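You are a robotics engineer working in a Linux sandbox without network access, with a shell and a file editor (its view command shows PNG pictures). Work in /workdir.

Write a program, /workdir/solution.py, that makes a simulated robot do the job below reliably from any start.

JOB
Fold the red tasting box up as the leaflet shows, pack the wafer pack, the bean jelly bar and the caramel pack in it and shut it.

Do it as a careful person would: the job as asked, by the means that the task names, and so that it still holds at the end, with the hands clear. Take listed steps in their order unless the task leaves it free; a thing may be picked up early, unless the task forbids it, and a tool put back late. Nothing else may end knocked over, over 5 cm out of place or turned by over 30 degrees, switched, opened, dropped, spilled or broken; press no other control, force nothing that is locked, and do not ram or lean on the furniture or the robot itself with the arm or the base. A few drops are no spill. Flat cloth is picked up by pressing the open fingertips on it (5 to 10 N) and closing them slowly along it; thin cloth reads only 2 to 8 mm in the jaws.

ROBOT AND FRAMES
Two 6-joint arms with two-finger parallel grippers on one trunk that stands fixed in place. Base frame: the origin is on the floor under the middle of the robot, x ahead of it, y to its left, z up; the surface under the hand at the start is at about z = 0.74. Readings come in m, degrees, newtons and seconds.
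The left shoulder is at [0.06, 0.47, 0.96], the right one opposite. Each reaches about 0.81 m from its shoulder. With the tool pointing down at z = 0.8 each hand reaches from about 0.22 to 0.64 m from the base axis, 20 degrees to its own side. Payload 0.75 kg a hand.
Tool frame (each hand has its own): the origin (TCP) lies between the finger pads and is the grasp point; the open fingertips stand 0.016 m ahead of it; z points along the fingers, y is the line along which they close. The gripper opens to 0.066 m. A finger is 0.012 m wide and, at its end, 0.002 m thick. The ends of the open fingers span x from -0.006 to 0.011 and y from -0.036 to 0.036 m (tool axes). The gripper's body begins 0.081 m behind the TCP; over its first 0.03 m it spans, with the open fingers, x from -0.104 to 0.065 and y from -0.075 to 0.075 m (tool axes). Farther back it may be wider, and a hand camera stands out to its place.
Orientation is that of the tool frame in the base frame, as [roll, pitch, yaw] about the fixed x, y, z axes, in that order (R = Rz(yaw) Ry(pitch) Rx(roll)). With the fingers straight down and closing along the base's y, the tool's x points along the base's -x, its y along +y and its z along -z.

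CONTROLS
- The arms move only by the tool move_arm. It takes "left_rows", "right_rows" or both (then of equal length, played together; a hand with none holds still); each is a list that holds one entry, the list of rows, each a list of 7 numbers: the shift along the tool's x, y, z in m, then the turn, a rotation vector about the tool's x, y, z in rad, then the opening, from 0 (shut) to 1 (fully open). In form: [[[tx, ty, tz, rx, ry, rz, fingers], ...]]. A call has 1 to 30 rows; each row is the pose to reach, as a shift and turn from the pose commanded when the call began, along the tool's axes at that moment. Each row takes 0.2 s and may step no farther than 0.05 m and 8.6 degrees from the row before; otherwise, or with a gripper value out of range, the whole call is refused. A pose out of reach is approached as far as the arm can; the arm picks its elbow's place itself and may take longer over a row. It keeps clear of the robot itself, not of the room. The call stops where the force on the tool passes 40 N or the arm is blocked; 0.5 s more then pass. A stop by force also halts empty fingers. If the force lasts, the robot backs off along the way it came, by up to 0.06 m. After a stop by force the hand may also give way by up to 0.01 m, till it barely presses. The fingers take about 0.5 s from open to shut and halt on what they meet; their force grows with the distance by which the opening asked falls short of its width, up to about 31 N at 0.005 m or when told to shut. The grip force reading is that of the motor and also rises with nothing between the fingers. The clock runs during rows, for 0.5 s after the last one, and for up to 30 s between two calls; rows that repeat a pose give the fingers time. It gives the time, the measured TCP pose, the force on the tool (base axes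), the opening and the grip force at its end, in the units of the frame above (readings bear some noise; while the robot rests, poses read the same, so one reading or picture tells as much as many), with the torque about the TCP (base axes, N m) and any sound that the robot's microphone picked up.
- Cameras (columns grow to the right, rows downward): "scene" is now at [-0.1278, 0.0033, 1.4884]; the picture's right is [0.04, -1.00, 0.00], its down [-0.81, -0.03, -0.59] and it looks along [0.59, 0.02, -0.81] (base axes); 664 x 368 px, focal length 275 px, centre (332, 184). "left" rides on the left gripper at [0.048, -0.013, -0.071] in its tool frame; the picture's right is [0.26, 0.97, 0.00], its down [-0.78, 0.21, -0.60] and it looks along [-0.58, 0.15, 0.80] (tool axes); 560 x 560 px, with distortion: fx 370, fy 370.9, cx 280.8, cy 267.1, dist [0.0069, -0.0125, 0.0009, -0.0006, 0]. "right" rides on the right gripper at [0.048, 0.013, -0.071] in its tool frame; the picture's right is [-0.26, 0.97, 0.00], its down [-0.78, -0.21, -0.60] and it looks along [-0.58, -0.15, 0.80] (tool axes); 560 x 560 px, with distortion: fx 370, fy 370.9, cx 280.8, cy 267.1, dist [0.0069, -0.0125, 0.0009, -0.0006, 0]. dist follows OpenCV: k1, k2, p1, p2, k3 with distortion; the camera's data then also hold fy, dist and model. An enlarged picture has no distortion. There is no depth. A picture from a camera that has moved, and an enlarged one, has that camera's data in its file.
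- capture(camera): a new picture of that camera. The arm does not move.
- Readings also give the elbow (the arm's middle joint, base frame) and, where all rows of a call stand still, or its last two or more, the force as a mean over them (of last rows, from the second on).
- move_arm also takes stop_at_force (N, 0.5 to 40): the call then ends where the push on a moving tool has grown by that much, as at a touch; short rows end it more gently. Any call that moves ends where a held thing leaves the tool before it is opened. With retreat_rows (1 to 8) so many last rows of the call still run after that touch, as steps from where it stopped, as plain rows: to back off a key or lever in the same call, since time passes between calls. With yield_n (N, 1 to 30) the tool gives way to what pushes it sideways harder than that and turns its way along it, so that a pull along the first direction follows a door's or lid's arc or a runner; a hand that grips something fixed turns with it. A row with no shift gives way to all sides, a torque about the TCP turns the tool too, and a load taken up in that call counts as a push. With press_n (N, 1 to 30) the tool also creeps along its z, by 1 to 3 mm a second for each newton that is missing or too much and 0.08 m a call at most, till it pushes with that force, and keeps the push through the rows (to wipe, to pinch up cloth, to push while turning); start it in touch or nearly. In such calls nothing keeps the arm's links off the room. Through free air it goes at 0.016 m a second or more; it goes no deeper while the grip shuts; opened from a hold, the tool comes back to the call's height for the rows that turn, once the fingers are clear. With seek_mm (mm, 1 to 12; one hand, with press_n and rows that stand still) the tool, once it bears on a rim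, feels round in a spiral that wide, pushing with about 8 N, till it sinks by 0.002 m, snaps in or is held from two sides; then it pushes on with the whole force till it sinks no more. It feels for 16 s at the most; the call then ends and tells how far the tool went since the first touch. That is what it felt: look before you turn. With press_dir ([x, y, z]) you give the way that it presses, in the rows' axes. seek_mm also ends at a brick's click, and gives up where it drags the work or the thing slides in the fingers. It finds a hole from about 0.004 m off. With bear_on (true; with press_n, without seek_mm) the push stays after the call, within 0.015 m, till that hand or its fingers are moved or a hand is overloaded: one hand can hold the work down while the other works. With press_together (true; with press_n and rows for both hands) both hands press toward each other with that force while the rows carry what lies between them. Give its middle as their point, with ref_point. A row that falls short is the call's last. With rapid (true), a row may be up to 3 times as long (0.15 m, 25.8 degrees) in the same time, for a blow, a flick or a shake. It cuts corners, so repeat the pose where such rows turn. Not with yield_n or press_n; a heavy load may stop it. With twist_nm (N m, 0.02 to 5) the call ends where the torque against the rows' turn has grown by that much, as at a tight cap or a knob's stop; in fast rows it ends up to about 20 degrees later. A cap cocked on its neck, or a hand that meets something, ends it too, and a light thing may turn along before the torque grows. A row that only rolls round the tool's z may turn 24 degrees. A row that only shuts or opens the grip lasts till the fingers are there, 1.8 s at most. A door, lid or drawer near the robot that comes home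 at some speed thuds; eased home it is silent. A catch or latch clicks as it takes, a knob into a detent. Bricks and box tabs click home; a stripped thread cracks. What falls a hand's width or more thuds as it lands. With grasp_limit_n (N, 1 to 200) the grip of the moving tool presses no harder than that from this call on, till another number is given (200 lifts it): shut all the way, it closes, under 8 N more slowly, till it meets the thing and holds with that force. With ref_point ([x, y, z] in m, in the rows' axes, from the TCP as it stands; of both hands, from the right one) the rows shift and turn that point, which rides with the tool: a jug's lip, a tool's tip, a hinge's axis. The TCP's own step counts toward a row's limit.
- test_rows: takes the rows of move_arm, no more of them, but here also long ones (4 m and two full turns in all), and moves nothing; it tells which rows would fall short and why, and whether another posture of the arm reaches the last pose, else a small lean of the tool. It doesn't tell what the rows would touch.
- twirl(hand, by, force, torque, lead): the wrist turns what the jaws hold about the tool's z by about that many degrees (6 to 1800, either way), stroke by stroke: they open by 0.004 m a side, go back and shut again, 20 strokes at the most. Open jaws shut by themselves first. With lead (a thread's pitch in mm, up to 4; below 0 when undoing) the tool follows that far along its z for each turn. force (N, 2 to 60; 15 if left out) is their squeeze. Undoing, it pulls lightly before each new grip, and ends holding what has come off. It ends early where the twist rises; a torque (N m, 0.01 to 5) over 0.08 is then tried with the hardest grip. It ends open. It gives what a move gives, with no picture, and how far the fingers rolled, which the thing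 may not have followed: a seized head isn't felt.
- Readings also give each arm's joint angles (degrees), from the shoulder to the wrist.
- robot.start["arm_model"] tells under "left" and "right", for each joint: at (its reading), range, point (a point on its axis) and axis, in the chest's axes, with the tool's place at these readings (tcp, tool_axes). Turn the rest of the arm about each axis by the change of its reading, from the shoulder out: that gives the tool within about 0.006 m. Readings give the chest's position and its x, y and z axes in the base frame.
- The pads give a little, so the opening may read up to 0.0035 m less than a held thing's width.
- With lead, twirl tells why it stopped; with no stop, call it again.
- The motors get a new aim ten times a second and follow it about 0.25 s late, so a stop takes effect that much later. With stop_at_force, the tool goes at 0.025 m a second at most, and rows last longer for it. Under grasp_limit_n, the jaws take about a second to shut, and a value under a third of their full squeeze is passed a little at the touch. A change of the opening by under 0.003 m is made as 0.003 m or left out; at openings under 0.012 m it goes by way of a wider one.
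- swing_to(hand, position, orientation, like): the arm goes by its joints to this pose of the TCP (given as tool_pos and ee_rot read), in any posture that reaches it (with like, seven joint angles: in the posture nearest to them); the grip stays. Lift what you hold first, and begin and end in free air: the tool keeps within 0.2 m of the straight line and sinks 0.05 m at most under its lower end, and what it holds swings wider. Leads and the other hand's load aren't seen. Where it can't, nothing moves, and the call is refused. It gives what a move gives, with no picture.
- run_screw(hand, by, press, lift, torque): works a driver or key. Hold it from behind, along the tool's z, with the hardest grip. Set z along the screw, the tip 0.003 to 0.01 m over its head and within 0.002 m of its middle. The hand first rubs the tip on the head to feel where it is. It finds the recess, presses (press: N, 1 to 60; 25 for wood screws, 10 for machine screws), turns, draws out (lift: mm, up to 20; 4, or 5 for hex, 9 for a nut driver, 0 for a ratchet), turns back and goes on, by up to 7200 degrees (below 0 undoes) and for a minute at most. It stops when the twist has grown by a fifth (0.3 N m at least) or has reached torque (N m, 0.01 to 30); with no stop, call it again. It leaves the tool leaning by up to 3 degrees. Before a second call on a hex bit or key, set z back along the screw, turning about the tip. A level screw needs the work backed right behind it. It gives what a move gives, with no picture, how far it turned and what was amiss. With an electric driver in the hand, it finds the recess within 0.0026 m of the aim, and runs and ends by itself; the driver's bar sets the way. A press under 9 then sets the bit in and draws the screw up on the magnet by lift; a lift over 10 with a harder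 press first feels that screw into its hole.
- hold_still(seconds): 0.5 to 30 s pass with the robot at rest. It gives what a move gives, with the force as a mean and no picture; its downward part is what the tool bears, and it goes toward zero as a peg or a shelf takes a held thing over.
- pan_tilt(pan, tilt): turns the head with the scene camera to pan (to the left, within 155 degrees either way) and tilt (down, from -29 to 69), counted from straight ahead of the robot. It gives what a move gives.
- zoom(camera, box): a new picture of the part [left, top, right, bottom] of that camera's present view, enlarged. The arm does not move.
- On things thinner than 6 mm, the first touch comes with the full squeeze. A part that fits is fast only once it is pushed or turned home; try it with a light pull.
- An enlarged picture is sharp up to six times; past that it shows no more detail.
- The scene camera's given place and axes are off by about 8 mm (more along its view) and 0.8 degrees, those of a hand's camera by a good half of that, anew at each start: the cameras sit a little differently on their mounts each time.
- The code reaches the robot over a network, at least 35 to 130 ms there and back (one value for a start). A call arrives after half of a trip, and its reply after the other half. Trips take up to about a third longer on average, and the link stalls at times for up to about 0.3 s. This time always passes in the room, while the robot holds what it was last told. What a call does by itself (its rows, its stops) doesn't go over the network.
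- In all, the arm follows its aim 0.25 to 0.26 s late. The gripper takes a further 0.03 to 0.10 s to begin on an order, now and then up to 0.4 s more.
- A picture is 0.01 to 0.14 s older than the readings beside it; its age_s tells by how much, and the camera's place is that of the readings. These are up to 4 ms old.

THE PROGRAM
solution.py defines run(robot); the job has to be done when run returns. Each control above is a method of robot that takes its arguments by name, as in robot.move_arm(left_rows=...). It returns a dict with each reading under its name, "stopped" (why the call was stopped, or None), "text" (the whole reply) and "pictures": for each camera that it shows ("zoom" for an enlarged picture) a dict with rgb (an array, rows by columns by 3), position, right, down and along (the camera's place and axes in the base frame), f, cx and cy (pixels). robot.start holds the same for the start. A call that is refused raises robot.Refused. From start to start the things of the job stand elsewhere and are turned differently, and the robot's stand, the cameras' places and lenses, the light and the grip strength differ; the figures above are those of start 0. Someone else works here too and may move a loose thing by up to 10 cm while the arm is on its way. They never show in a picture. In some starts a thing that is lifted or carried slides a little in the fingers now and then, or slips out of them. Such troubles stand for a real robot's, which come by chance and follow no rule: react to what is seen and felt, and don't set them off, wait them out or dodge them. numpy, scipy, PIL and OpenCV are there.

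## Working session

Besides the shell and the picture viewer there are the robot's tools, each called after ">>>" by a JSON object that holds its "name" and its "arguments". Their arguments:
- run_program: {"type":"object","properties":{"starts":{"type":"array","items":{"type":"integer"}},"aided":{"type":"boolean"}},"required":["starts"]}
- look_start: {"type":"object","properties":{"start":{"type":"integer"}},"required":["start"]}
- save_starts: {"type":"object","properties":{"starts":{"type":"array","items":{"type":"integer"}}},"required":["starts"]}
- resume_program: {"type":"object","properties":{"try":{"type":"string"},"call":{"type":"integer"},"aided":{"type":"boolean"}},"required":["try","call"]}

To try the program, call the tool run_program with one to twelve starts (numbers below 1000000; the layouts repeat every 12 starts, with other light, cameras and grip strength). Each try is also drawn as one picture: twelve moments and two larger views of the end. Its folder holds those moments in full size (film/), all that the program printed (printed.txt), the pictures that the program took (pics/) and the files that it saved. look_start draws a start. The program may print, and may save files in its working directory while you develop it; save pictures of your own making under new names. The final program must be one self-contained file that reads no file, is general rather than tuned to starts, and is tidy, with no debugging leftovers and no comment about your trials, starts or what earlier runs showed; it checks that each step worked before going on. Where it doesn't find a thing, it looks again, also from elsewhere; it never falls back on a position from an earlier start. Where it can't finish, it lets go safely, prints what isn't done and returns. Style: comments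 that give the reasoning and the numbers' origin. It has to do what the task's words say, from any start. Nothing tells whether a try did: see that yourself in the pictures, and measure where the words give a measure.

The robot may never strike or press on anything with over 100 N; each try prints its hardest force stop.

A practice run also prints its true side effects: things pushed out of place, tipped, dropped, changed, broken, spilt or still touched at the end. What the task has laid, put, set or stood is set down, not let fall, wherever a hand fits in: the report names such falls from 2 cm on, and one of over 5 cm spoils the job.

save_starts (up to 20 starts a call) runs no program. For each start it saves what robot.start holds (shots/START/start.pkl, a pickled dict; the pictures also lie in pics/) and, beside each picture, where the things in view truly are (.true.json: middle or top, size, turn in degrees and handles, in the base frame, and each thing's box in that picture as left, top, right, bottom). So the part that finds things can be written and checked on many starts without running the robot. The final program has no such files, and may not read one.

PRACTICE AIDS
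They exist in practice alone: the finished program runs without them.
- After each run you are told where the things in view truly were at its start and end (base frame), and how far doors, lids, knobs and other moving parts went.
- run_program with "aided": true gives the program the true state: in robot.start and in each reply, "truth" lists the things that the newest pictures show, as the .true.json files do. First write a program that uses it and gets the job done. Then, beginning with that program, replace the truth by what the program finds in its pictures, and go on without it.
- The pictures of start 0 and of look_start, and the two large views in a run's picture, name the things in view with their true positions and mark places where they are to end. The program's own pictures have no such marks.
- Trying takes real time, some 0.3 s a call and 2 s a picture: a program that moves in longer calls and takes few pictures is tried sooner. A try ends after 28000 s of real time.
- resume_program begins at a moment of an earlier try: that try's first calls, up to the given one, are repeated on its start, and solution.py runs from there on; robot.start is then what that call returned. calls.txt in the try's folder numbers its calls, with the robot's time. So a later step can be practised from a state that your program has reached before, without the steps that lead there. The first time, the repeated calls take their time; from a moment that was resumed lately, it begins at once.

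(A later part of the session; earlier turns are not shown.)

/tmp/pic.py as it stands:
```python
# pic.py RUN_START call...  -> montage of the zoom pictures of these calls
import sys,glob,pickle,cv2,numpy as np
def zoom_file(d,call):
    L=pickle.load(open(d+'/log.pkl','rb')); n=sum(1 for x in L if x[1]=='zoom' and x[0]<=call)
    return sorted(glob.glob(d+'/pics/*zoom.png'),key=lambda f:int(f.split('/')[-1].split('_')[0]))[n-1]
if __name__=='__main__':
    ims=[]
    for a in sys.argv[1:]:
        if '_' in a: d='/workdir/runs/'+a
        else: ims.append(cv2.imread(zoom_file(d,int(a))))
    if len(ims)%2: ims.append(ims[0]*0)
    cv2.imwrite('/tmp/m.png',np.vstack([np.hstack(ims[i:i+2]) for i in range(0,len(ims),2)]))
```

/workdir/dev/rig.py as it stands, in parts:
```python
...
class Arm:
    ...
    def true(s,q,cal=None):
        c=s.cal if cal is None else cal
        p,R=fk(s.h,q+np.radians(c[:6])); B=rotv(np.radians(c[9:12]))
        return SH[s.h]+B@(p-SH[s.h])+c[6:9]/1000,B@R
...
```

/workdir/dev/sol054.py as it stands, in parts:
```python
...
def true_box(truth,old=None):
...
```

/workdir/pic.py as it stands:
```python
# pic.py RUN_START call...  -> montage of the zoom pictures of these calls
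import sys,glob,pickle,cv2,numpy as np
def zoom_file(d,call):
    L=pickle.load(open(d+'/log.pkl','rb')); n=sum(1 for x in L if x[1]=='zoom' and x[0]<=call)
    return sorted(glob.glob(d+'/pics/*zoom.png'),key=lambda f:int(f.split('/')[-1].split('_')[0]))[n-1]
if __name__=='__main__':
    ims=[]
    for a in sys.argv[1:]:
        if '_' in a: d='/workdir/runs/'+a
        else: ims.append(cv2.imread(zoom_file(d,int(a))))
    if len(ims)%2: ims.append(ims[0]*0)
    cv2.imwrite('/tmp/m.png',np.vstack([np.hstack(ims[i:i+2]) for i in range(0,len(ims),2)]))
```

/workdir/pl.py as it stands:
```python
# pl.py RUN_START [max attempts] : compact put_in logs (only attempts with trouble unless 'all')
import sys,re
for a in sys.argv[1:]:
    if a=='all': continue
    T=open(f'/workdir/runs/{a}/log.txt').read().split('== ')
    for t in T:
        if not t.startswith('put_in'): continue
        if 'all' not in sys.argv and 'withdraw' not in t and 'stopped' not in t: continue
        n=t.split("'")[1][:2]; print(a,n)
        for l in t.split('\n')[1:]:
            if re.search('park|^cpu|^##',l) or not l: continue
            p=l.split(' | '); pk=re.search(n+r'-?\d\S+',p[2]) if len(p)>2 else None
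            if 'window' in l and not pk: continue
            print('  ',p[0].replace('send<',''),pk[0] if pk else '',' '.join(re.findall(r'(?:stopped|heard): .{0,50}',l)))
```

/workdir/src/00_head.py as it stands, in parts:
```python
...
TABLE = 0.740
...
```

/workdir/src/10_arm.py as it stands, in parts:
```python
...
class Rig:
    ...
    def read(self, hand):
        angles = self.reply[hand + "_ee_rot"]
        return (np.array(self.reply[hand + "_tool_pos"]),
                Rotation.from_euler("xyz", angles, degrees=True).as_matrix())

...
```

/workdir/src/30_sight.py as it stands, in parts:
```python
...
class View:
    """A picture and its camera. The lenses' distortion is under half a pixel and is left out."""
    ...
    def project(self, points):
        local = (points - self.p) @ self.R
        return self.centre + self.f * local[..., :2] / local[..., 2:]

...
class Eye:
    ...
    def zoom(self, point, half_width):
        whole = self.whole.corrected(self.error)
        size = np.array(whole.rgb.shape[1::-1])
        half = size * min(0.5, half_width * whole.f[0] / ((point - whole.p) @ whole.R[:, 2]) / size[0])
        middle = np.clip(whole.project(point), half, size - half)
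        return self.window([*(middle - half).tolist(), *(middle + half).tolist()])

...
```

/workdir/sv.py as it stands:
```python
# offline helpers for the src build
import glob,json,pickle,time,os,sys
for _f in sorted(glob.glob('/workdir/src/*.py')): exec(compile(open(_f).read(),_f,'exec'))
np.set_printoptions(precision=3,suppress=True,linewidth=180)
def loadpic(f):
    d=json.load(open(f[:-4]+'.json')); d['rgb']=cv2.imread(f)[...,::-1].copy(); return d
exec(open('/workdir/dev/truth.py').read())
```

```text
truly, at the start (base frame, m): red tasting box middle [0.419, 0.088, 0.741], turned 32.0 degrees; wafer pack middle [0.517, -0.252, 0.75], turned 23.0 degrees; red tasting box inside top [0.418, 0.09, 0.743], turned 32.0 degrees; bean jelly bar middle [0.332, -0.246, 0.75], turned 10.0 degrees; caramel pack middle [0.497, 0.413, 0.749], turned 17.0 degrees; red tasting box right back ear middle [0.461, 0.239, 0.741], turned to 0.0 degrees (shut 90.0, open 0.0); red tasting box back wall middle [0.362, 0.178, 0.741], turned to -0.0 degrees (shut 90.0, open 0.0); red tasting box right lid wing middle [0.396, 0.323, 0.741], turned to 0.0 degrees (shut 90.0, open 0.0); red tasting box lid middle [0.308, 0.264, 0.741], turned to -0.0 degrees (shut 90.0, open 0.0); red tasting box left front ear middle [0.378, -0.065, 0.741], turned to -0.0 degrees (shut 90.0, open 0.0); red tasting box right side middle [0.517, 0.15, 0.741], turned to 0.0 degrees (shut 90.0, open 0.0); red tasting box inner wall middle [0.505, -0.049, 0.741], turned to -0.0 degrees (shut 90.0, open 0.0); red tasting box wall top middle [0.49, -0.025, 0.741], turned to -0.0 degrees (shut 90.0, open 0.0); red tasting box lid flap middle [0.257, 0.345, 0.741], turned to 0.0 degrees (shut 90.0, open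 0.0); red tasting box left back ear middle [0.264, 0.116, 0.741], turned to 0.0 degrees (shut 90.0, open 0.0); red tasting box front wall middle [0.476, -0.002, 0.741], turned to -0.0 degrees (shut 90.0, open 0.0)
truly, at the end (base frame, m): red tasting box middle [0.383, 0.007, 0.741], turned 1.0 degrees; red tasting box inside top [0.383, 0.009, 0.743], turned 1.0 degrees; bean jelly bar middle [0.378, 0.013, 0.753], turned 91.0 degrees; short divider middle [0.307, -0.47, 0.762], turned -90.0 degrees; short divider middle [0.343, -0.47, 0.762], turned -90.0 degrees; short divider middle [0.379, -0.47, 0.762], turned -90.0 degrees; short divider stand middle [0.343, -0.47, 0.748], turned -90.0 degrees; clear cover middle [0.52, -0.47, 0.775], turned -90.0 degrees; long divider middle [0.317, -0.76, 0.762], turned -90.0 degrees; long divider middle [0.353, -0.76, 0.762], turned -90.0 degrees; long divider stand middle [0.335, -0.76, 0.748], turned -90.0 degrees; red tasting box wall top middle [0.384, -0.071, 0.791], turned to 80.5 degrees (shut 90.0, open 0.0); wooden gift tray middle [0.5, -0.76, 0.757], turned -90.0 degrees; red tasting box left back ear middle [0.317, 0.085, 0.766], turned to 89.4 degrees (shut 90.0, open 0.0)
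truly, parts that move: red tasting box right back ear turns from 90 (shut) to 0 (open) degrees: 0 at the start, -35.6 to 146.9 on the way, 89.4 at the end; red tasting box back wall turns from 90 (shut) to 0 (open) degrees: -0 at the start, -1.9 to 90.5 on the way, 87.7 at the end; red tasting box right lid wing turns from 90 (shut) to 0 (open) degrees: 0 at the start, 0 to 150.1 on the way, 89.4 at the end; red tasting box lid turns from 90 (shut) to 0 (open) degrees: -0 at the start, -5.3 to 94.8 on the way, 94.8 at the end; red tasting box left front ear turns from 90 (shut) to 0 (open) degrees: -0 at the start, -33.9 to 146 on the way, 89.6 at the end; red tasting box right side turns from 90 (shut) to 0 (open) degrees: 0 at the start, 0 to 148.5 on the way, 89.7 at the end; red tasting box inner wall turns from 90 (shut) to 0 (open) degrees: -0 at the start, -0 to 108.6 on the way, 98.6 at the end; red tasting box wall top turns from 90 (shut) to 0 (open) degrees: -0 at the start, -0.1 to 97.2 on the way, 80.5 at the end
The box is folded, packed and shut.
extra: {'shift': 5, 'fold_side': 7}
```

```bash
cd /workdir; cp -r src src.bak063; sed -n '/^def raise_front/,/^# ----/p' src/50*; for s in 206 213; do echo "--- $s"; awk '/== raise_front/{p=1} p{print}' runs/063_start$s/log.txt | grep -v "park\|^cpu\|window" | sed 's/send<//; s/(the readings.*//' | cut -c1-170 | head -34; done
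```

```text
def raise_front(bench):
    """Push the front wall up by the edge of the inner wall; its three creases share the bend."""
    box = bench.box
    pad, start = Pad(box, "inner", (0, -183.8), -Y, -box.R[:, 0]), angles_of(box, front_at(0, 0, 0))
    stages = [front_at(30, 20, 18), front_at(60, 25, 22), front_at(88, 32, 28)]
    bench.expect(sprung_back(start, stages[-1]))
    bench.enter_holding("right", pad.at(start, 7, 12), front_holder(box), 19)
    # A crease softens as it is bent, and the rim's has to stay ahead of the inner wall's for
    # the roll. A hard push along the wall would favour the latter, so the pushes are light.
    if pad.slope(start) < 6:
        start = prise(bench, "right", pad, start, front_at(0, 19, 18), 13, 0.7)
    sweep(bench, "right", pad, start, [a for a in stages if a["front"] > start["front"]], 3, most_push=8)
    bench.unpress("left")


def roll_front(bench):
    """Roll the inner wall over the ears with one finger, then squeeze it home with both."""
    box, rig = bench.box, bench.rig
    V = box.R[:, 1]

    def upright(tilt):
        return tool(toward(-Z, -V, tilt), V)

    def rolling(angles):
        # The finger at +y touches the inner wall 42 mm from its crease. As the wall comes
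        # down, the hand straightens and the other finger closes in on the front wall.
        rolled, state = sum(angles.values()), box.folded(angles)
        tilt = np.interp(rolled, (173, 209, 231, 248), (-25, -15, -5, 2))
        gap = np.interp(rolled, (136, 173, 209, 231, 248), (52, 60, 60, 48, 34)) * MM
        pose = Pose.with_tip(state.at(0, -179.5, 0, "inner"), upright(tilt), gap, 1)
        normal = state.frames()["inner"][0][:, 2]
        return against(pose, 1, state, "inner").pushing(np.interp(rolled, (60, 90, 200), (1, 3, 4.5)) * normal)

    def squeezing(v, tilt):
        return Pose.with_tip(box.at(0, v, 12), upright(tilt), 0)

    # The creases give way one after another: the front's first, the inner wall's last.
    start = angles_of(box, front_at(0, 0, 0))
    stages = [front_at(88, 26, 22), front_at(88, 60, 25), front_at(88, 95, 26), front_at(89, 97, 45)]
    stages = [a for a in stages if sum(a.values()) > sum(start.values())] + [front_at(89, 97, 62)]
    bench.expect(front_at(60, 50, 40))
    if box["front"] < 80:
        touch = rolling(start)
        first = touch.moved(-0.01 * unit(touch.force)).pushing(0)
        bench.enter_holding("right", first.moved(0.02 * Z), front_holder(box), 14)
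        rig.clicks = 0
        rig.move_hand("right", first, *(rolling(angles) for a, b in zip([start, *stages], stages)
                                        for angles in steps(a, b, 9)))
    else:
        first = squeezing(-70, 2).opened(0.05)
        bench.enter_holding("right", first.backed(0.05), front_holder(box), 14)
        rig.move_hand("right", first)
    rig.move_hand("right", *[squeezing(-73, 2).pushing(-4 * V - 3 * Z)] * 3)
    # The doubled wall reads 8 to 22 mm. Its tabs jam on the floor just short of their
    # slots; rocking the wall walks them in.
    if 0.006 < rig.width("right") < 0.028:
        for tilt in (4, 6, 10, 16):
            for rocked in (-12, tilt):
                rig.move_hand("right", *[squeezing(-77, rocked)] * 2, turn=4)
            if rig.clicks >= 2:
                bench.box = bench.expected = box.folded(LOCKED_TRAY)
                break
        rig.move_hand("right", *[squeezing(-77, 0).pushing(-6 * Z)] * 2)
    # A wall that has not locked springs up again, and must not be left leaning on a finger.
    bench.release("right", 0.026 if rig.clicks >= 2 else 0.05, 0.1)
    bench.unpress("left")


WINGS = ("near wing", "far wing")
LID_BEND = 128      # as far as a pinched wing or flap turns before the hand meets the lid


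def fold_lid_parts(bench):
    """Tip the box up by its front wall, so that the wings and the flap can be pinched.

    They are too short and stiff to be prised off the table.
    """
    box, rig = bench.box, bench.rig
    wall, tilt, rest = Pinch("floor", (0, -78, 32), -Z, Y), 35, 0.6 * (LID_BEND - 12)
    parts = [name for name in (*WINGS, "flap") if box[name] < 50]

    def tipped(degrees, angles=()):
        # In the air the lid sags under its own weight.
        sagging = min(1, degrees / 8)
        return box.tilted(degrees).folded({"back": box["back"] - 2 * sagging, "lid": box["lid"] - sagging, **dict(angles)})

    def take(pinch):
        first = pinch.at(tipped(tilt), 0.06)
        rig.park("left")
        bench.enter(check=False, left=first.backed(0.08))
        bench.grip("left", first)

    bench.expect(dict.fromkeys(parts, rest))
    bench.enter(right=wall.at(box, 0.04).backed(0.04))
    bench.grip("right", wall.at(box, 0.04))
    try:
        rig.move_hand("right", *(wall.at(box.tilted(a)).pushing(-3 * Z) for a in range(5, tilt + 1, 5)))
        for wing in set(parts) & set(WINGS):
            s = sign_of(wing)
            pinch = Pinch(wing, (116 * s, 254, 0), toward(-Y, -s * X, 15), -Z)
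            take(pinch)
            bench.bend("left", pinch, tipped(tilt), {wing: box[wing]}, {wing: LID_BEND}, {wing: rest}, 5)
            bench.release("left", back=0.09)
        if "flap" in parts:
            pinch = Pinch("flap", (0, 318, 0), -Y, -Z)
            take(pinch)
            # The box comes down while the flap goes up, which keeps the wrist in its range.
            angles = np.linspace(max(0, box["flap"]), 90, 13)[1:]
            tilts = np.interp(angles, (0, 30, 60, 90), (tilt, 20, 8, 0))
            rig.move(left=[pinch.at(tipped(t, {"flap": a})) for t, a in zip(tilts, angles)],
                     right=[wall.at(box.tilted(t)).pushing(-3 * Z) for t in tilts], turn=8)
            bench.bend("left", pinch, box, {"flap": 90}, {"flap": LID_BEND}, {"flap": rest}, 5)
            bench.release("left")
    except Hitch:
        bench.release("left", FULL_GAP, 0.09)
        raise
    finally:
        now = np.degrees(np.arccos(min(1, -rig.goal("right").R[2, 2])))
        rig.move_hand("right", *(wall.at(box.tilted(a)) for a in np.linspace(now, 0, 8)))
    bench.release("right", 0.04)


def overbend_wing(bench, wing):
    """Press a wing on to 155 degrees, so that it stays just past upright and clears the side."""
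    box, s = bench.box, sign_of(wing)
    V = box.R[:, 1]
    pad, start = Pad(box, wing, (128 * s, 225), s * X, -V), angles_of(box, [wing])
    bench.expect({wing: 92})
    bench.enter_holding("left", pad.at(start, 7, 12), pressing(box, 0, 40, -V, -10), 14)
    sweep(bench, "left", pad, start, [{wing: 155}], 12)
    bench.unpress("right")


def raise_back(bench):
    """Lift the lid by a wing until the back wall is upright. It stays at about half of that."""
    box = bench.box
    pinch = Pinch("near wing", (-120, 210, 0), toward(X, -Y, 50), Z)
    start, top, rest = ({"near wing": 90, "back": angle} for angle in (box["back"], 90, at_rest(90)))
    first = pinch.at(box.folded(start), 0.04)
    # The right hand holds the front wall, well off to the side where the left does not come.
    wall = Pinch("floor", (50, -78, 36), toward(-Z, -X, 10), Y).at(box, 0.03)
    bench.enter(left=first.backed(0.04), right=wall.backed(0.04))
    bench.expect({"back": 40})
    bench.grip("right", wall)
    bench.grip("left", first)
    bench.bend("left", pinch, box, start, top, rest, 10, by=6)
    bench.release("left", back=0.05)
    bench.release("right")


def shut(bench):
    """Push the lid over with the left hand, then tuck the flap in and press with the right.

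    The flap has been left short of upright on purpose: sprung against the front wall,
    it is what keeps the lid down.
    """
    box, rig = bench.box, bench.rig
    U, V, _ = box.R.T

    def pushing_over(angles, out=0):
        # The fingertips slide down the lid as it comes over, to leave its end to the other hand.
        state, R = box.folded(angles), tool(toward(-Z, -V, 40), -U)
        v = np.interp(angles["back"] + angles["lid"], (100, 150), (264, 199))
        if sprung and angles["back"] < 90:
            # Its wings lie on the back ears, and ride over them only if it is pushed at the hinge.
            v = 140
        pose = against(Pose.with_tip(state.at(0, v, 0, "lid"), R, 0.05), 1, state, "lid")
        return pose.moved(-out * MM * state.frames()["lid"][0][:, 2])

    def tucking(lid, flap):
        # One fingertip is on the lid and one on the flap, with their crease between them.
        state = box.folded({"back": 90, "lid": lid, "flap": flap})
        upper, lower = state.at(0, 272.6, -HALF_CARD, "lid"), state.at(0, 306.6, -HALF_CARD, "flap")
        R = tool(np.cross(upper - lower, U) * -np.sign(np.cross(upper - lower, U)[2]), upper - lower)
        return Pose.with_tip(lower, R, np.linalg.norm(upper - lower), -1)

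    def closing(lid, tilt, gap):
        # The lower finger swings clear of the flap and of the front wall.
        state = box.folded({"back": 90, "lid": lid})
        return Pose.with_tip(state.at(0, 271, -HALF_CARD, "lid"), tool(toward(-Z, V, tilt), V), gap, 1)

    # The lid's crease gives way only once the back wall stands against its ears.
    start, flap, sprung = angles_of(box, ("back", "lid")), min(box["flap"], 85), box["lid"] > 25
    stages = [{"back": 89, "lid": min(start["lid"], 48)}, {"back": 90, "lid": max(8, min(start["lid"], 50))},
              {"back": 90, "lid": 63}]
    way = [angles for a, b in zip([start, *stages], stages) for angles in steps(a, b, 5)]
    rim = Pose.with_tip(box.at(0, -77, 52.5), tool(V - Z, V), 0.004, -1)
    bench.enter_holding("left", pushing_over(start, 12).moved(0.03 * Z), rim, 10)
    bench.expect({"back": 88, "lid": 94, "flap": 86})
    rig.move_hand("left", pushing_over(start, 12), *map(pushing_over, way))
    rig.move_hand("right", rim, rim.backed(0.03), rim.backed(0.03).moved(0.05 * Z - 0.02 * V).opened(0.02),
                  tucking(62, flap).backed(0.03), tucking(62, flap).backed(0.008), tucking(65, flap), turn=5)
    # With the lid held by the right hand, the left goes to hold the box at its back edge.
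    free, back_edge = pushing_over(way[-1], 15), pressing(box, 0, 82, -V, 26, height=48.4)
    rig.move_hand("left", free, free.moved(0.06 * V), back_edge.moved(0.012 * Z))
    rig.settle("left")
    bench.press("left", back_edge, 12)
    for lid, flap, force in ((66, flap + 12, 1.5), (68, 95, 2.5), (70, 110, 3), (74, 110, 3), (79, 106, 3)):
        rig.move_hand("right", *[tucking(lid, flap).pushing(force * V)] * 2, turn=4)
    for pose, force in ((closing(82, 35, 0.028), 1.5), (closing(85, 15, 0.045), 3),
                        (closing(90, 15, 0.045), 5), (closing(91, 15, 0.045), 9)):
        rig.move_hand("right", *[pose.pushing(-force * Z)] * 2, turn=5)
    rig.wait(20)
    bench.unpress("left")
    bench.unpress("right")
--- 206
== raise_front ()
353 swing<enter L e-1,0,-1 w20.0 g0.1 F11 | 381,13,0.5 
354 swing<enter R e-1,0,-1 w35.0 g0.1 F9 | 381,13,0.6 
355 enter L e-1,3,0 w20.0 g0.1 F3 R e1,-1,2 w45.1 g0.0 F4 | 381,13,0.6 
357 press L e-2,3,-1 w19.8 g0.0 F33 | 382,13,0.5 
358 braced L e-1,2,-1 w19.8 g0.1 F31 R e0,0,3 w47.3 g7.6 F27 | 382,13,0.4 
359 braced L e-1,2,-1 w19.8 g0.0 F31 R e0,-2,-3 w47.4 g7.2 F28 | 382,13,0.5 rim=10 in=10
360 braced L e-1,2,-1 w19.8 g0.0 F31 R e0,-3,-4 w47.4 g7.4 F29 | 382,13,0.7 rim=12 in=12
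361 braced L e-1,2,-1 w19.8 g0.1 F31 R e0,-3,-3 w47.5 g8.1 F26 | 382,13,0.7 rim=15 in=15
362 braced L e-1,2,-1 w19.8 g0.0 F28 R e0,-2,-3 w47.8 g9.0 F28 | 382,13,0.7 in=20
363 wait<prise | 382,13,0.6 in=22
364 braced L e-1,1,-1 w19.8 g0.1 F29 R e1,0,-1 w45.1 g0.0 F11 | 382,13,0.6 rim=2 in=6
365 braced L e-1,1,-1 w19.8 g0.0 F31 R e2,0,3 w46.9 g6.2 F25 | 382,13,0.6 
366 braced L e-1,1,-1 w19.8 g0.1 F28 R e0,-1,0 w15.0 g5.9 F16 | 383,13,0.6 F=86 nf=90 ff=91 fr=90 rim=27 in=30
367 wait<sweep | 383,13,0.6 rim=28
368 braced L e0,1,-1 w19.8 g0.0 F31 R e-2,1,-2 w39.2 g0.0 F6 | 383,13,0.7 nf=86 ff=87 fr=50 rim=13 in=14
369 unpress L e2,-2,-1 w20.0 g0.2 F6 | 383,12,0.5 
## 374 raise_fron>379,15,0.4 fr=49 rim=16 in=12
== roll_front ()
375 swing<enter L e-1,1,-1 w20.0 g0.0 F10 | 383,13,0.5 
376 swing<enter R e-1,-1,-1 w39.2 g0.1 F9 | 383,12,0.5 
377 enter L e-1,1,-1 w20.0 g0.0 F4 R e0,-2,-2 w52.0 g0.1 F5 | 383,12,0.5 
379 press L e-2,2,-1 w20.0 g0.4 F20 | 383,12,0.5 
380 roll_front R e0,-1,0 w34.8 g2.0 F11 | 383,13,0.6 N=90 F=90 nf=90 ff=90 fr=89 rim=97 in=62
381 roll_front R e2,-5,0 w8.3 g32.9 F5 | 385,14,1.2 fr=90 rim=69 in=111 stopped: stopped in row 2 (left hand): the force on the tool passed its limit at 40 N 
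382 withdraw L e10,-9,27 w28.0 g0.1 F12 | 385,15,1.1 
385 withdraw R e1,7,11 w18.8 g2.1 F6 | 387,19,1.0 fr=89 in=98 bk=1 lid=1
## 390 roll_front>410,-432,13.2 N=48 F=14 nb=8 fb=-11 nf=15 ff=56 rim=5 in=-12 bk=9 lid=-17 nw=-20 fw=35 fl=-12 ERR N-42 F-76 nb-76 fb-96 nf-74 ff-34 fr-40 rim-64 in-110 
== shift ((0.376, 0.015, 0),)
## 393 shift>415,-440,12.9 F=8 in=-5 bk=3 ERR N-46 F-82 nb-76 fb-100 nf-76 ff-34 fr-43 rim-66 in-104 bk+5 lid-15 nw-21 fw+34 fl-10 +116.4,-61.0,+12.8
== shift ((0.376, 0.015, 0),)
## 396 shift>417,-437,14.1 fb=-7 rim=-8 in=3 nw=-25 ERR N-48 F-85 nb-72 fb-92 nf-78 ff-36 fr-39 rim-76 in-95 bk+8 lid-17 nw-25 fw+30 fl-7 +117.6,-58.8,+13.9
== shift ((0.376, 0.015, 0),)
## 399 shift>419,-442,13.9 F=10 fb=-15 bk=0 lid=-12 fl=-12 ERR N-50 F-80 nb-72 fb-100 nf-76 ff-36 fr-39 rim-74 in-99 lid-12 nw-24 fw+34 fl-12 +119.6,-62.8,+13.7
--- 213
== raise_front ()
358 swing<enter L e0,0,0 w20.1 g0.1 F8 | 376,10,0.3 
359 swing<enter R e-1,0,0 w35.0 g0.0 F10 | 376,10,0.4 
360 enter L e0,0,0 w20.1 g0.0 F4 R e0,0,0 w44.7 g0.0 F4 | 376,10,0.4 
362 press L e-1,0,0 w20.1 g0.2 F27 | 376,10,0.4 
363 braced L e-1,0,0 w20.1 g0.0 F24 R e0,0,2 w46.7 g6.9 F20 | 376,10,0.4 
364 braced L e-1,1,0 w20.1 g0.1 F27 R e1,-1,-1 w46.7 g7.3 F26 | 376,10,0.4 fr=2 rim=10 in=10
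365 braced L e-1,1,0 w20.1 g0.0 F27 R e1,-3,-4 w46.9 g7.5 F27 | 376,10,0.4 rim=12 in=12
366 braced L e-1,1,0 w20.1 g0.1 F26 R e1,-5,-6 w46.9 g7.2 F24 | 376,11,0.4 rim=13 in=13
367 wait<prise | 376,11,0.4 fr=1 rim=15 in=15
368 braced L e0,1,0 w20.1 g0.0 F26 R e0,0,-1 w44.7 g0.0 F13 | 376,11,0.4 fr=-0 rim=2 in=1
369 braced L e0,1,0 w20.1 g0.0 F25 R e0,0,2 w45.9 g3.6 F19 | 376,11,0.4 
370 braced L e0,1,0 w20.1 g0.0 F25 R e2,-3,-2 w15.5 g0.4 F14 | 376,11,0.5 N=87 nf=88 ff=87 fr=71 rim=65 in=18
371 wait<sweep | 376,11,0.5 in=17
372 braced L e0,1,0 w20.1 g0.0 F25 R e0,0,0 w39.3 g0.1 F6 | 376,11,0.6 nf=86 fr=38 rim=35 in=7
373 unpress L e0,0,-1 w20.1 g0.0 F6 | 376,11,0.6 
## 378 raise_fron>378,12,0.7 fr=38 rim=25 in=18 ERR rim-10 in+11
== roll_front ()
379 swing<enter L e-1,1,-1 w20.1 g0.2 F10 | 376,11,0.5 
380 swing<enter R e0,-1,0 w39.3 g0.0 F8 | 376,11,0.6 
381 enter L e-2,2,-2 w20.1 g0.0 F3 R e-2,-3,-3 w52.0 g0.0 F4 | 376,11,0.6 
383 press L e-2,1,0 w20.1 g0.0 F23 | 376,11,0.6 
384 roll_front R e2,9,51 w58.3 g0.2 F7 | 377,11,0.6 N=90 F=90 nf=93 ff=94 fr=58 rim=101 in=10 stopped: stopped in row 13 (right hand): the force on the tool passed its li
385 withdraw L e11,-9,28 w28.1 g0.0 F12 | 377,48,0.7 N=88 F=89 nf=86 ff=87 fr=35 rim=54 in=7
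388 withdraw R e5,4,11 w66.0 g0.0 F12 | 377,48,0.8 rim=52
## 391 roll_front>378,50,1.1 fr=34 rim=37 in=25 ERR rim-15 in+19
== shift ((0.376, 0.015, 0),)
392 swing<enter L e-1,0,-1 w28.1 g0.1 F10 | 377,48,0.7 
393 enter L e-1,1,0 w39.6 g0.1 F3 | 377,48,0.7 
395 grip L e0,1,0 w39.6 g0.1 F4 | 377,48,0.7 
396 grip L e-1,1,-2 w1.9 g33.0 F5 | 377,49,0.8 
397 shift L e0,1,-2 w1.9 g33.2 F13 | 375,13,-0.0 
398 shift L e-1,0,-1 w1.9 g33.2 F13 | 374,13,0.0 
399 release L e1,-1,3 w34.8 g0.0 F5 | 374,13,0.1 
```

```bash
cd /workdir && sed -n '/^def prise/,/^def fold_side/p;/^def front_at/,/^def raise_front/p' src/50* | head -90; cat > rf.py <<'E'
exec(open('/workdir/sv.py').read())
for d in sorted(sum([glob.glob('/workdir/runs/'+p) for p in sys.argv[1:]],[])):
    L={x[0]:x for x in pickle.load(open(d+'/log.pkl','rb'))}; lines=open(d+'/log.txt').read().split('\n'); B={}; b=None
    for n,x in L.items():
        if x[3].get('truth'): b=true_box(x[3]['truth'],b)
        B[n]=b
    i=[k for k,l in enumerate(lines) if l.startswith('== raise_front')]
    if not i: continue
    n0=int(lines[i[0]+1].split()[0]); w=[int(l.split()[0]) for l in lines[i[0]:] if 'wait<sweep' in l][0]; pr=[int(l.split()[0]) for l in lines[i[0]:] if 'wait<prise' in l][0]
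    j=[k for k,l in enumerate(lines) if l.startswith('== roll_front')][0]; R=[int(l.split()[0]) for l in lines[j+1:j+22] if ' roll_front' in l and l[0]!='#']
    f=lambda n,ks:','.join(f'{B[n][k]:.0f}' for k in ks); FR=('front','rim','inner')
    print(d[-3:],f(n0,('near side','far side','near front ear','far front ear')),'prise',f(pr,FR),'>',f(pr+1,FR),'top',f(w,FR),'rest',f(w+2,FR),'roll',*[f(n,FR) for n in R[:2]],'holder',[round(np.linalg.norm(L[n][3]['left_contact_force'])) for n in [R[0]-1]+R[:5]],len(R))
E
python3 rf.py '060_*' '063_*'
```

```text
def prise(bench, hand, pad, start, top, push, turn):
    """Lift a flat panel by the friction of a fingertip on its cut edge; return its new rest.

    No fingertip gets under card that lies flat. The crease resists with 3 to 5 N at the
    edge, which takes a push of 13 to 16 N along the panel, and even so the tip slips off
    at 25 to 30 degrees. The set that remains is enough for a deeper seat the next time.
    """
    rig, seat, inward = bench.rig, pad.at(start), -pad.outward
    square, share, goal = 4, 0, 0.75
    bench.braced(hand, [pad.at(start, 4, 3), pad.at(start, 3).pushing(-5 * Z)]
                 + [seat.pushing(part * push * inward - 4 * Z) for part in (0.2, 0.6, 1)], step=0.01)
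    low, rise = rig.pose(hand).tip(pad.side)[2], (pad.edge(top)[0] - pad.edge(start)[0])[2]

    def carried(angles, lengthwise, square):
        risen = pad.slope(angles) - pad.slope(start)
        return pad.carried(start, angles, turn * min(30, risen)).pushing(pad.force(angles, lengthwise, square))

    # Under this push the panel buckles about as readily as the arm gives way, so the height
    # has to be felt for, and briskly, as the tip creeps. The gripper reads half of the push.
    for _ in range(5):
        push += 2 * (rig.grip_force(hand) < 0.4 * min(push, 16) and push < 19)
        bench.braced(hand, [carried(between(start, top, goal), push, square)], step=0.007, turn=8)
        before, share = share, (rig.pose(hand).tip(pad.side)[2] - low) / rise
        if share > 0.82 or rig.grip_force(hand) < 2:
            break
        square += np.clip(8 * (goal - share - 0.1), 0, 3)
        goal = max(goal + 0.1, share + 0.3)
    held = rig.grip_force(hand) > 2
    reached = between(start, top, np.clip(share if held else before, 0, 1.2))
    rig.wait(4)
    rest = sprung_back(start, reached)
    way = steps(reached, rest, 7)
    pushes = held * np.linspace(0.7 * push, 2, len(way))
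    eased = [carried(angles, lengthwise, 0) for angles, lengthwise in zip(way, pushes)]
    bench.braced(hand, eased + [eased[-1].moved(-0.008 * inward).pushing(0), pad.at(rest, 8, 4)], turn=8)
    return rest


def sweep(bench, hand, pad, start, stages, seconds, most_push=14, last_push=3.5):
    """Push a panel that stands off the table through these stages, and ease it back."""
    slope = pad.slope(start)
    # While the panel is low, only friction keeps its edge on the pad.
    push = min(most_push, np.interp(slope, (8, 20, 60), (14, 7, 2)))
    bench.braced(hand, [pad.at(start, 10), pad.at(start, 3).pushing(-3 * (slope < 12) * Z),
                        pad.at(start).pushing(-push * pad.outward)], step=0.01)
    way = [angles for a, b in zip([start, *stages], stages) for angles in steps(a, b, 8)]
    path = [pad.at(a).pushing(pad.force(a, np.interp(pad.slope(a), (20, 70), (push, 0)), 3.5)) for a in way]
    bench.braced(hand, path + [path[-1].pushing(pad.force(way[-1], 0, last_push))])
    bench.rig.wait(seconds)
    free = pad.slope(sprung_back(start, way[-1])) - 12
    back = [angles for angles in way[::-1] if pad.slope(angles) > free]
    # The jaws open a little, or the robot would take the load's end for a lost grip.
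    bench.braced(hand, [pad.at(angles, wider=4) for angles in back] + [pad.at(back[-1], 6, up, 4) for up in (0, 30)])


# ---------------------------------------------------------------- the leaflet's steps

def sign_of(panel):
    return -1 if panel.startswith("near") else 1


def fold_side(bench, side):
def front_at(*angles):
    return dict(zip(("front", "rim", "inner"), angles))


def front_holder(box):
    return pressing(box, 0, 62, -box.R[:, 1], 15, 0.02)


def raise_front(bench):Traceback (most recent call last):
  File "/workdir/rf.py", line 12, in <module>
    print(d[-3:],f(n0,('near side','far side','near front ear','far front ear')),'prise',f(pr,FR),'>',f(pr+1,FR),'top',f(w,FR),'rest',f(w+2,FR),'roll',*[f(n,FR) for n in R[:2]],'holder',[round(np.linalg.norm(L[n][3]['left_contact_force'])) for n in [R[0]-1]+R[:5]],len(R))
                                                                                                                                                                                                                                                          ~^^^
IndexError: list index out of range
```

```bash
cd /workdir && sed -i "s/if ' roll_front' in l and l\[0\]!='#'\]/if ' roll_front' in l and l[0].isdigit()]/; s/lines\[j+1:j+22\]/lines[j+1:j+18]/" rf.py && sed -i "s/^    j=\[k for k,l in enumerate(lines) if l.startswith('== roll_front')\]\[0\]; R=\[\(.*\)\]$/    j=[k for k,l in enumerate(lines) if l.startswith('== roll_front')][0]; R=[int(l.split()[0]) for l in lines[j+1:j+18] if 'roll_front' in l and l[0].isdigit()]/" rf.py && python3 rf.py '060_*' '063_*'
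```

```text
102 89,86,84,86 prise -0,16,17 > -0,2,3 top 91,38,17 rest 50,19,7 roll 90,98,58 90,69,111 holder [20, 19, 20, 20, 20, 19] 5
103 88,87,84,85 prise 1,19,15 > 1,6,1 top 79,56,15 rest 42,30,5 roll 89,97,62 90,69,111 holder [18, 18, 18, 19, 19, 19] 5
104 89,86,84,84 prise -0,16,18 > -0,2,3 top 76,53,30 rest 40,28,14 roll 89,97,61 90,69,111 holder [22, 21, 20, 21, 21, 21] 5
105 88,87,85,84 prise -0,18,15 > -0,4,-0 top 75,64,17 rest 40,35,6 roll 89,97,62 89,89,74 holder [20, 19, 20, 19, 19, 19] 7
106 89,86,84,85 prise -0,19,16 > -0,5,2 top 85,46,18 rest 45,24,7 roll 89,97,61 90,69,112 holder [21, 21, 25, 21, 21, 21] 7
107 88,86,85,85 prise -0,17,21 > -0,3,6 top 87,37,27 rest 47,18,12 roll 89,97,61 90,70,110 holder [25, 25, 24, 24, 23, 23] 5
108 89,86,84,85 prise 1,17,15 > -0,4,2 top 82,54,17 rest 43,29,6 roll 89,97,61 89,93,68 holder [21, 21, 21, 23, 21, 21] 7
109 89,86,85,86 prise -0,17,20 > -0,3,5 top 80,53,25 rest 42,28,11 roll 89,97,62 90,80,84 holder [23, 22, 21, 23, 21, 22] 7
110 87,86,85,85 prise -0,17,19 > -0,2,5 top 91,34,18 rest 49,16,9 roll 90,98,60 90,71,109 holder [20, 20, 19, 20, 20, 19] 5
112 88,86,85,85 prise -0,18,17 > -0,4,2 top 77,61,19 rest 41,33,8 roll 89,97,61 89,90,72 holder [21, 23, 22, 23, 22, 22] 7
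206 88,87,86,85 prise -0,16,22 > -0,2,6 top 90,28,30 rest 50,13,14 roll 89,97,62 90,69,111 holder [20, 20, 2] 2
207 87,85,84,85 prise -0,18,20 > -0,4,6 top 83,45,24 rest 45,23,10 roll 90,98,59 90,69,111 holder [18, 19, 19, 18, 19, 18] 5
213 88,86,85,85 prise 1,15,15 > -0,2,1 top 72,65,17 rest 38,35,7 roll 58,101,10 holder [23, 2] 1
214 88,87,84,85 prise 0,17,15 > -0,3,0 top 72,66,16 rest 38,36,6 roll 89,97,62 90,69,111 holder [25, 24, 22, 24, 22, 21] 5
215 88,86,84,85 prise -0,19,16 > -0,5,2 top 79,57,17 rest 42,30,6 roll 90,98,60 90,69,111 holder [24, 24, 24, 24, 23, 24] 5
216 88,85,85,85 prise 1,17,15 > -0,5,2 top 90,40,14 rest 49,20,5 roll 89,98,59 90,69,111 holder [29, 28, 27, 27, 28, 27] 5
217 88,86,85,84 prise -0,17,18 > -0,3,4 top 91,33,14 rest 50,16,7 roll 90,98,58 90,69,111 holder [21, 20, 21, 21, 21, 22] 5
218 89,86,85,84 prise 0,20,15 > -0,6,1 top 80,59,14 rest 42,31,3 roll 89,97,61 90,78,88 holder [19, 20, 18, 19, 19, 19] 7
220 90,86,85,85 prise -0,17,20 > -0,3,5 top 82,46,26 rest 44,24,12 roll 90,97,60 90,73,96 holder [22, 21, 20, 22, 20, 20] 7
221 89,87,86,85 prise 0,16,15 > -0,2,1 top 72,63,19 rest 38,34,7 roll 89,97,62 89,93,68 holder [20, 20, 19, 20, 20, 19] 7
223 89,86,85,85 prise -0,18,19 > -0,4,5 top 80,51,23 rest 42,27,10 roll 89,97,61 90,74,95 holder [20, 20, 19, 20, 21, 20] 5
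224 89,87,85,85 prise -0,16,17 > -0,2,3 top 77,55,24 rest 40,30,10 roll 89,97,62 89,93,67 holder [21, 19, 19, 19, 19, 19] 7
```

```bash
cd /workdir && python3 - <<'E'
import pickle,numpy as np
np.set_printoptions(precision=1,suppress=True,linewidth=200)
L={x[0]:x for x in pickle.load(open('runs/063_start206/log.pkl','rb'))}
for n in (379,380,381):
    r=L[n][3]; print(n,r['t'],*[f"{h[0]} {np.array(r[h+'_tool_pos'])*1000} {np.array(r[h+'_ee_rot'])} F{np.array(r[h+'_contact_force'])}" for h in('left','right')],r['stopped'],r.get('heard'))
E
sed -n '/^381/,/^383/p' runs/063_start206/calls.txt | cut -c1-300; ls runs/063_start206/film | head -20; echo; python3 pl.py 063_start218 063_start223 063_start207 | grep -v "from_above\|zoom<" | cut -c1-150 | head -70
```

```text
379 709.1 l [381.7  82.2 759. ] [-179.6  -15.1  -91.6] F[-1.   1.7 20. ] r [ 383. -158.  839.] [156.2   1.  179.1] F[-1.1 -1.5  3.5] None None
380 713.8 l [381.8  82.2 759. ] [-179.7  -15.2  -91.5] F[-2.   1.8 19.4] r [383.3 -56.1 764.9] [-178.2    2.   179.4] F[-7.3 -6.8  5.1] None None
381 714.6 l [382.5  82.5 759.7] [-179.5  -15.1  -91.7] F[ 1.3 -0.8  0.1] r [385.6 -58.3 766.1] [-177.8    2.   179.2] F[2.6 1.6 3.7] stopped in row 2 (left hand): the force on the tool passed its limit at 40 N (the readings are from after the stop); the commanded pose is now the measured one None
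381 714.6 s move_arm
382 716.4 s move_arm
383 717.9 s move_arm
00_0s.png
01_29s.png
02_52s.png
03_86s.png
04_127s.png
05_187s.png
06_237s.png
07_346s.png
08_455s.png
09_641s.png
10_765s.png
11_895s.png

063_start218 wa
   486 swing<put_in R e-1,0,0 w35.5 g0.1 F12  
   487 put_in R e0,0,0 w65.8 g0.0 F4 wa499,-310,10,10 
   488 window<has_moved wa493,-316,10,11 
   489 withdraw R e-1,0,0 w65.8 g0.0 F5  
063_start218 wa
   496 swing<put_in R e0,-1,0 w65.8 g0.0 F9  
   497 put_in R e6,2,22 w65.9 g0.5 F33  
   499 withdraw R e1,0,0 w65.8 g0.1 F5  
063_start218 wa
   506 swing<put_in R e0,0,-1 w65.8 g0.1 F9  
   507 put_in R e5,1,22 w65.9 g0.1 F31 wa493,-316,10,10 
   509 withdraw R e-1,0,1 w65.8 g0.0 F6  
063_start218 wa
   516 swing<put_in R e-1,-1,-1 w65.8 g0.1 F10  
   517 put_in R e5,2,22 w65.9 g0.4 F34 wa493,-315,10,10 
   519 withdraw R e0,2,0 w65.8 g0.0 F5  
063_start218 wa
   526 swing<put_in R e0,0,-1 w65.8 g0.0 F10  
   527 put_in R e6,1,22 w66.0 g1.0 F34  
   529 withdraw R e0,1,0 w65.8 g0.1 F5  
063_start218 wa
   536 swing<put_in R e-1,0,0 w65.8 g0.0 F9  
   537 put_in R e4,1,22 w66.0 g0.4 F32  
   539 grip R e13,4,43 w65.7 g0.0 F4 wa493,-314,10,9 stopped: stopped in row 1 (right hand): the force on the to
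   540 withdraw R e1,0,10 w65.8 g0.1 F5  
063_start218 wa
   555 swing<put_in R e-1,0,-1 w65.8 g0.0 F10  
   556 put_in R e3,2,19 w66.0 g0.9 F33  
   558 grip R e12,4,41 w65.8 g0.0 F6 wa493,-313,10,9 stopped: stopped in row 1 (right hand): the force on the to
   559 withdraw R e3,0,9 w65.8 g0.1 F4  
063_start218 wa
   574 swing<put_in R e0,-1,-1 w65.8 g0.0 F11  
   575 put_in R e6,1,19 w66.0 g0.6 F30  
   577 grip R e9,3,40 w65.8 g0.4 F5  stopped: stopped in row 1 (right hand): the force on the to
   578 withdraw R e3,0,10 w65.8 g0.0 F5  
063_start218 wa
   593 swing<put_in R e0,0,-1 w65.8 g0.0 F10  
   594 put_in R e4,1,19 w65.8 g0.1 F30  
   596 grip R e11,3,40 w65.8 g0.1 F4  stopped: stopped in row 1 (right hand): the force on the to
   597 withdraw R e1,2,9 w65.8 g0.3 F6  
063_start218 wa
   612 swing<put_in R e0,0,-1 w65.8 g0.0 F10  
   613 put_in R e5,1,19 w66.0 g0.6 F27  
   615 grip R e15,5,40 w65.8 g0.0 F1 wa493,-312,10,10 stopped: stopped in row 1 (right hand): the force on the to
   616 withdraw R e2,1,10 w65.8 g0.1 F5  
063_start223 wa
   437 swing<put_in R e-2,2,-1 w35.3 g0.1 F13  
   438 put_in R e0,1,0 w65.7 g0.1 F4  
   440 grip R e-1,-2,5 w65.7 g0.1 F8  stopped: stopped in row 1 (right hand): the force on the to
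   441 withdraw R e7,4,19 w65.7 g0.0 F17  
063_start223 wa
   456 swing<put_in R e-1,1,-2 w65.7 g0.1 F16  
   457 put_in R e-2,2,-1 w65.7 g0.0 F5  
   459 grip R e-1,1,5 w65.7 g0.1 F5  stopped: stopped in row 1 (right hand): the force on the to
   460 withdraw R e5,3,19 w65.7 g0.2 F15  
063_start207 ca
   479 swing<put_in L e0,0,0 w35.0 g0.1 F8  
   480 put_in L e0,1,0 w63.7 g0.0 F4 ca503,340,9,-5 
   481 window<has_moved ca503,339,9,-5 
   482 withdraw L e0,-1,1 w63.7 g0.0 F6 ca512,307,9,-4 
063_start207 ca
   489 swing<put_in L e0,0,-1 w63.7 g0.1 F9  
   490 put_in L e-1,0,-2 w63.7 g0.0 F5  
   492 grip L e-3,0,4 w63.9 g0.4 F18 ca512,307,10,-4 
   493 grip L e0,-7,6 w43.2 g2.7 F12 ca515,309,9,-4 
   494 put_in L e0,-1,2 w29.9 g0.1 F6 ca514,311,9,-4 
   495 withdraw L e0,1,3 w38.4 g0.2 F5  
```

```bash
cd /workdir && python3 - <<'E'
import json,glob
for s in range(12):
    T=json.load(open(f'/workdir/shots/{s}/pics/000_scene.true.json'))['things']
    print(s,[(t['name'][:11],t['centre'],t['size']) for t in T if t['name'] in(('clear cover','short divider stand') if s==0 else ('clear cover',)) or 'leaf' in t['name']],[(t['centre'][:2],t['yaw']) for t in T if 'pack' in t['name'] or 'jelly' in t['name']] if 0 else '')
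print({t['name'] for t in T if 'red' not in t['name']},[t for t in T if t['name']=='short divider'][:1])
E
python3 - <<'E'
exec(open('/workdir/sv.py').read())
ims=[]
for s in (0,2,7,9):
    v=View(loadpic(f'/workdir/shots/{s}/pics/000_scene.png')) if 0 else None
from pic import zoom_file
for r in('063_start218','063_start223','063_start213','063_start220'):
    d='/workdir/runs/'+r; f=sorted(glob.glob(d+'/pics/*zoom.png'),key=lambda f:int(f.split('/')[-1].split('_')[0]))[0]; v=View(loadpic(f))
    g=np.mgrid[0.95:0.15:-0.002,0.7:-0.6:-0.002]; P=np.stack([g[0],g[1],g[0]*0+TABLE],-1); px=v.project(P).astype(np.float32)
    im=cv2.remap(v.rgb.astype(np.uint8),px[...,0],px[...,1],cv2.INTER_LINEAR)
    for x in np.arange(0.2,0.95,0.1): cv2.line(im,(0,round((0.95-x)/0.002)),(12,round((0.95-x)/0.002)),(0,0,255),1)
    for x in (0.6,0.7): cv2.line(im,(0,round((0.95-x)/0.002)),(650,round((0.95-x)/0.002)),(0,0,255),1)
    for y in (-0.35,0,0.3): cv2.line(im,(round((0.7-y)/0.002),0),(round((0.7-y)/0.002),400),(0,160,0),1)
    ims.append(im)
cv2.imwrite('/tmp/m.png',np.vstack([np.hstack(ims[:2]),np.hstack(ims[2:])])[...,::-1])
E
```

```text
0 [] 
1 [] 
2 [] 
3 [] 
4 [] 
5 [] 
6 [] 
7 [] 
8 [] 
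9 [] 
10 [] 
11 [] 
{'wafer pack', 'bean jelly bar', 'caramel pack'} []
```

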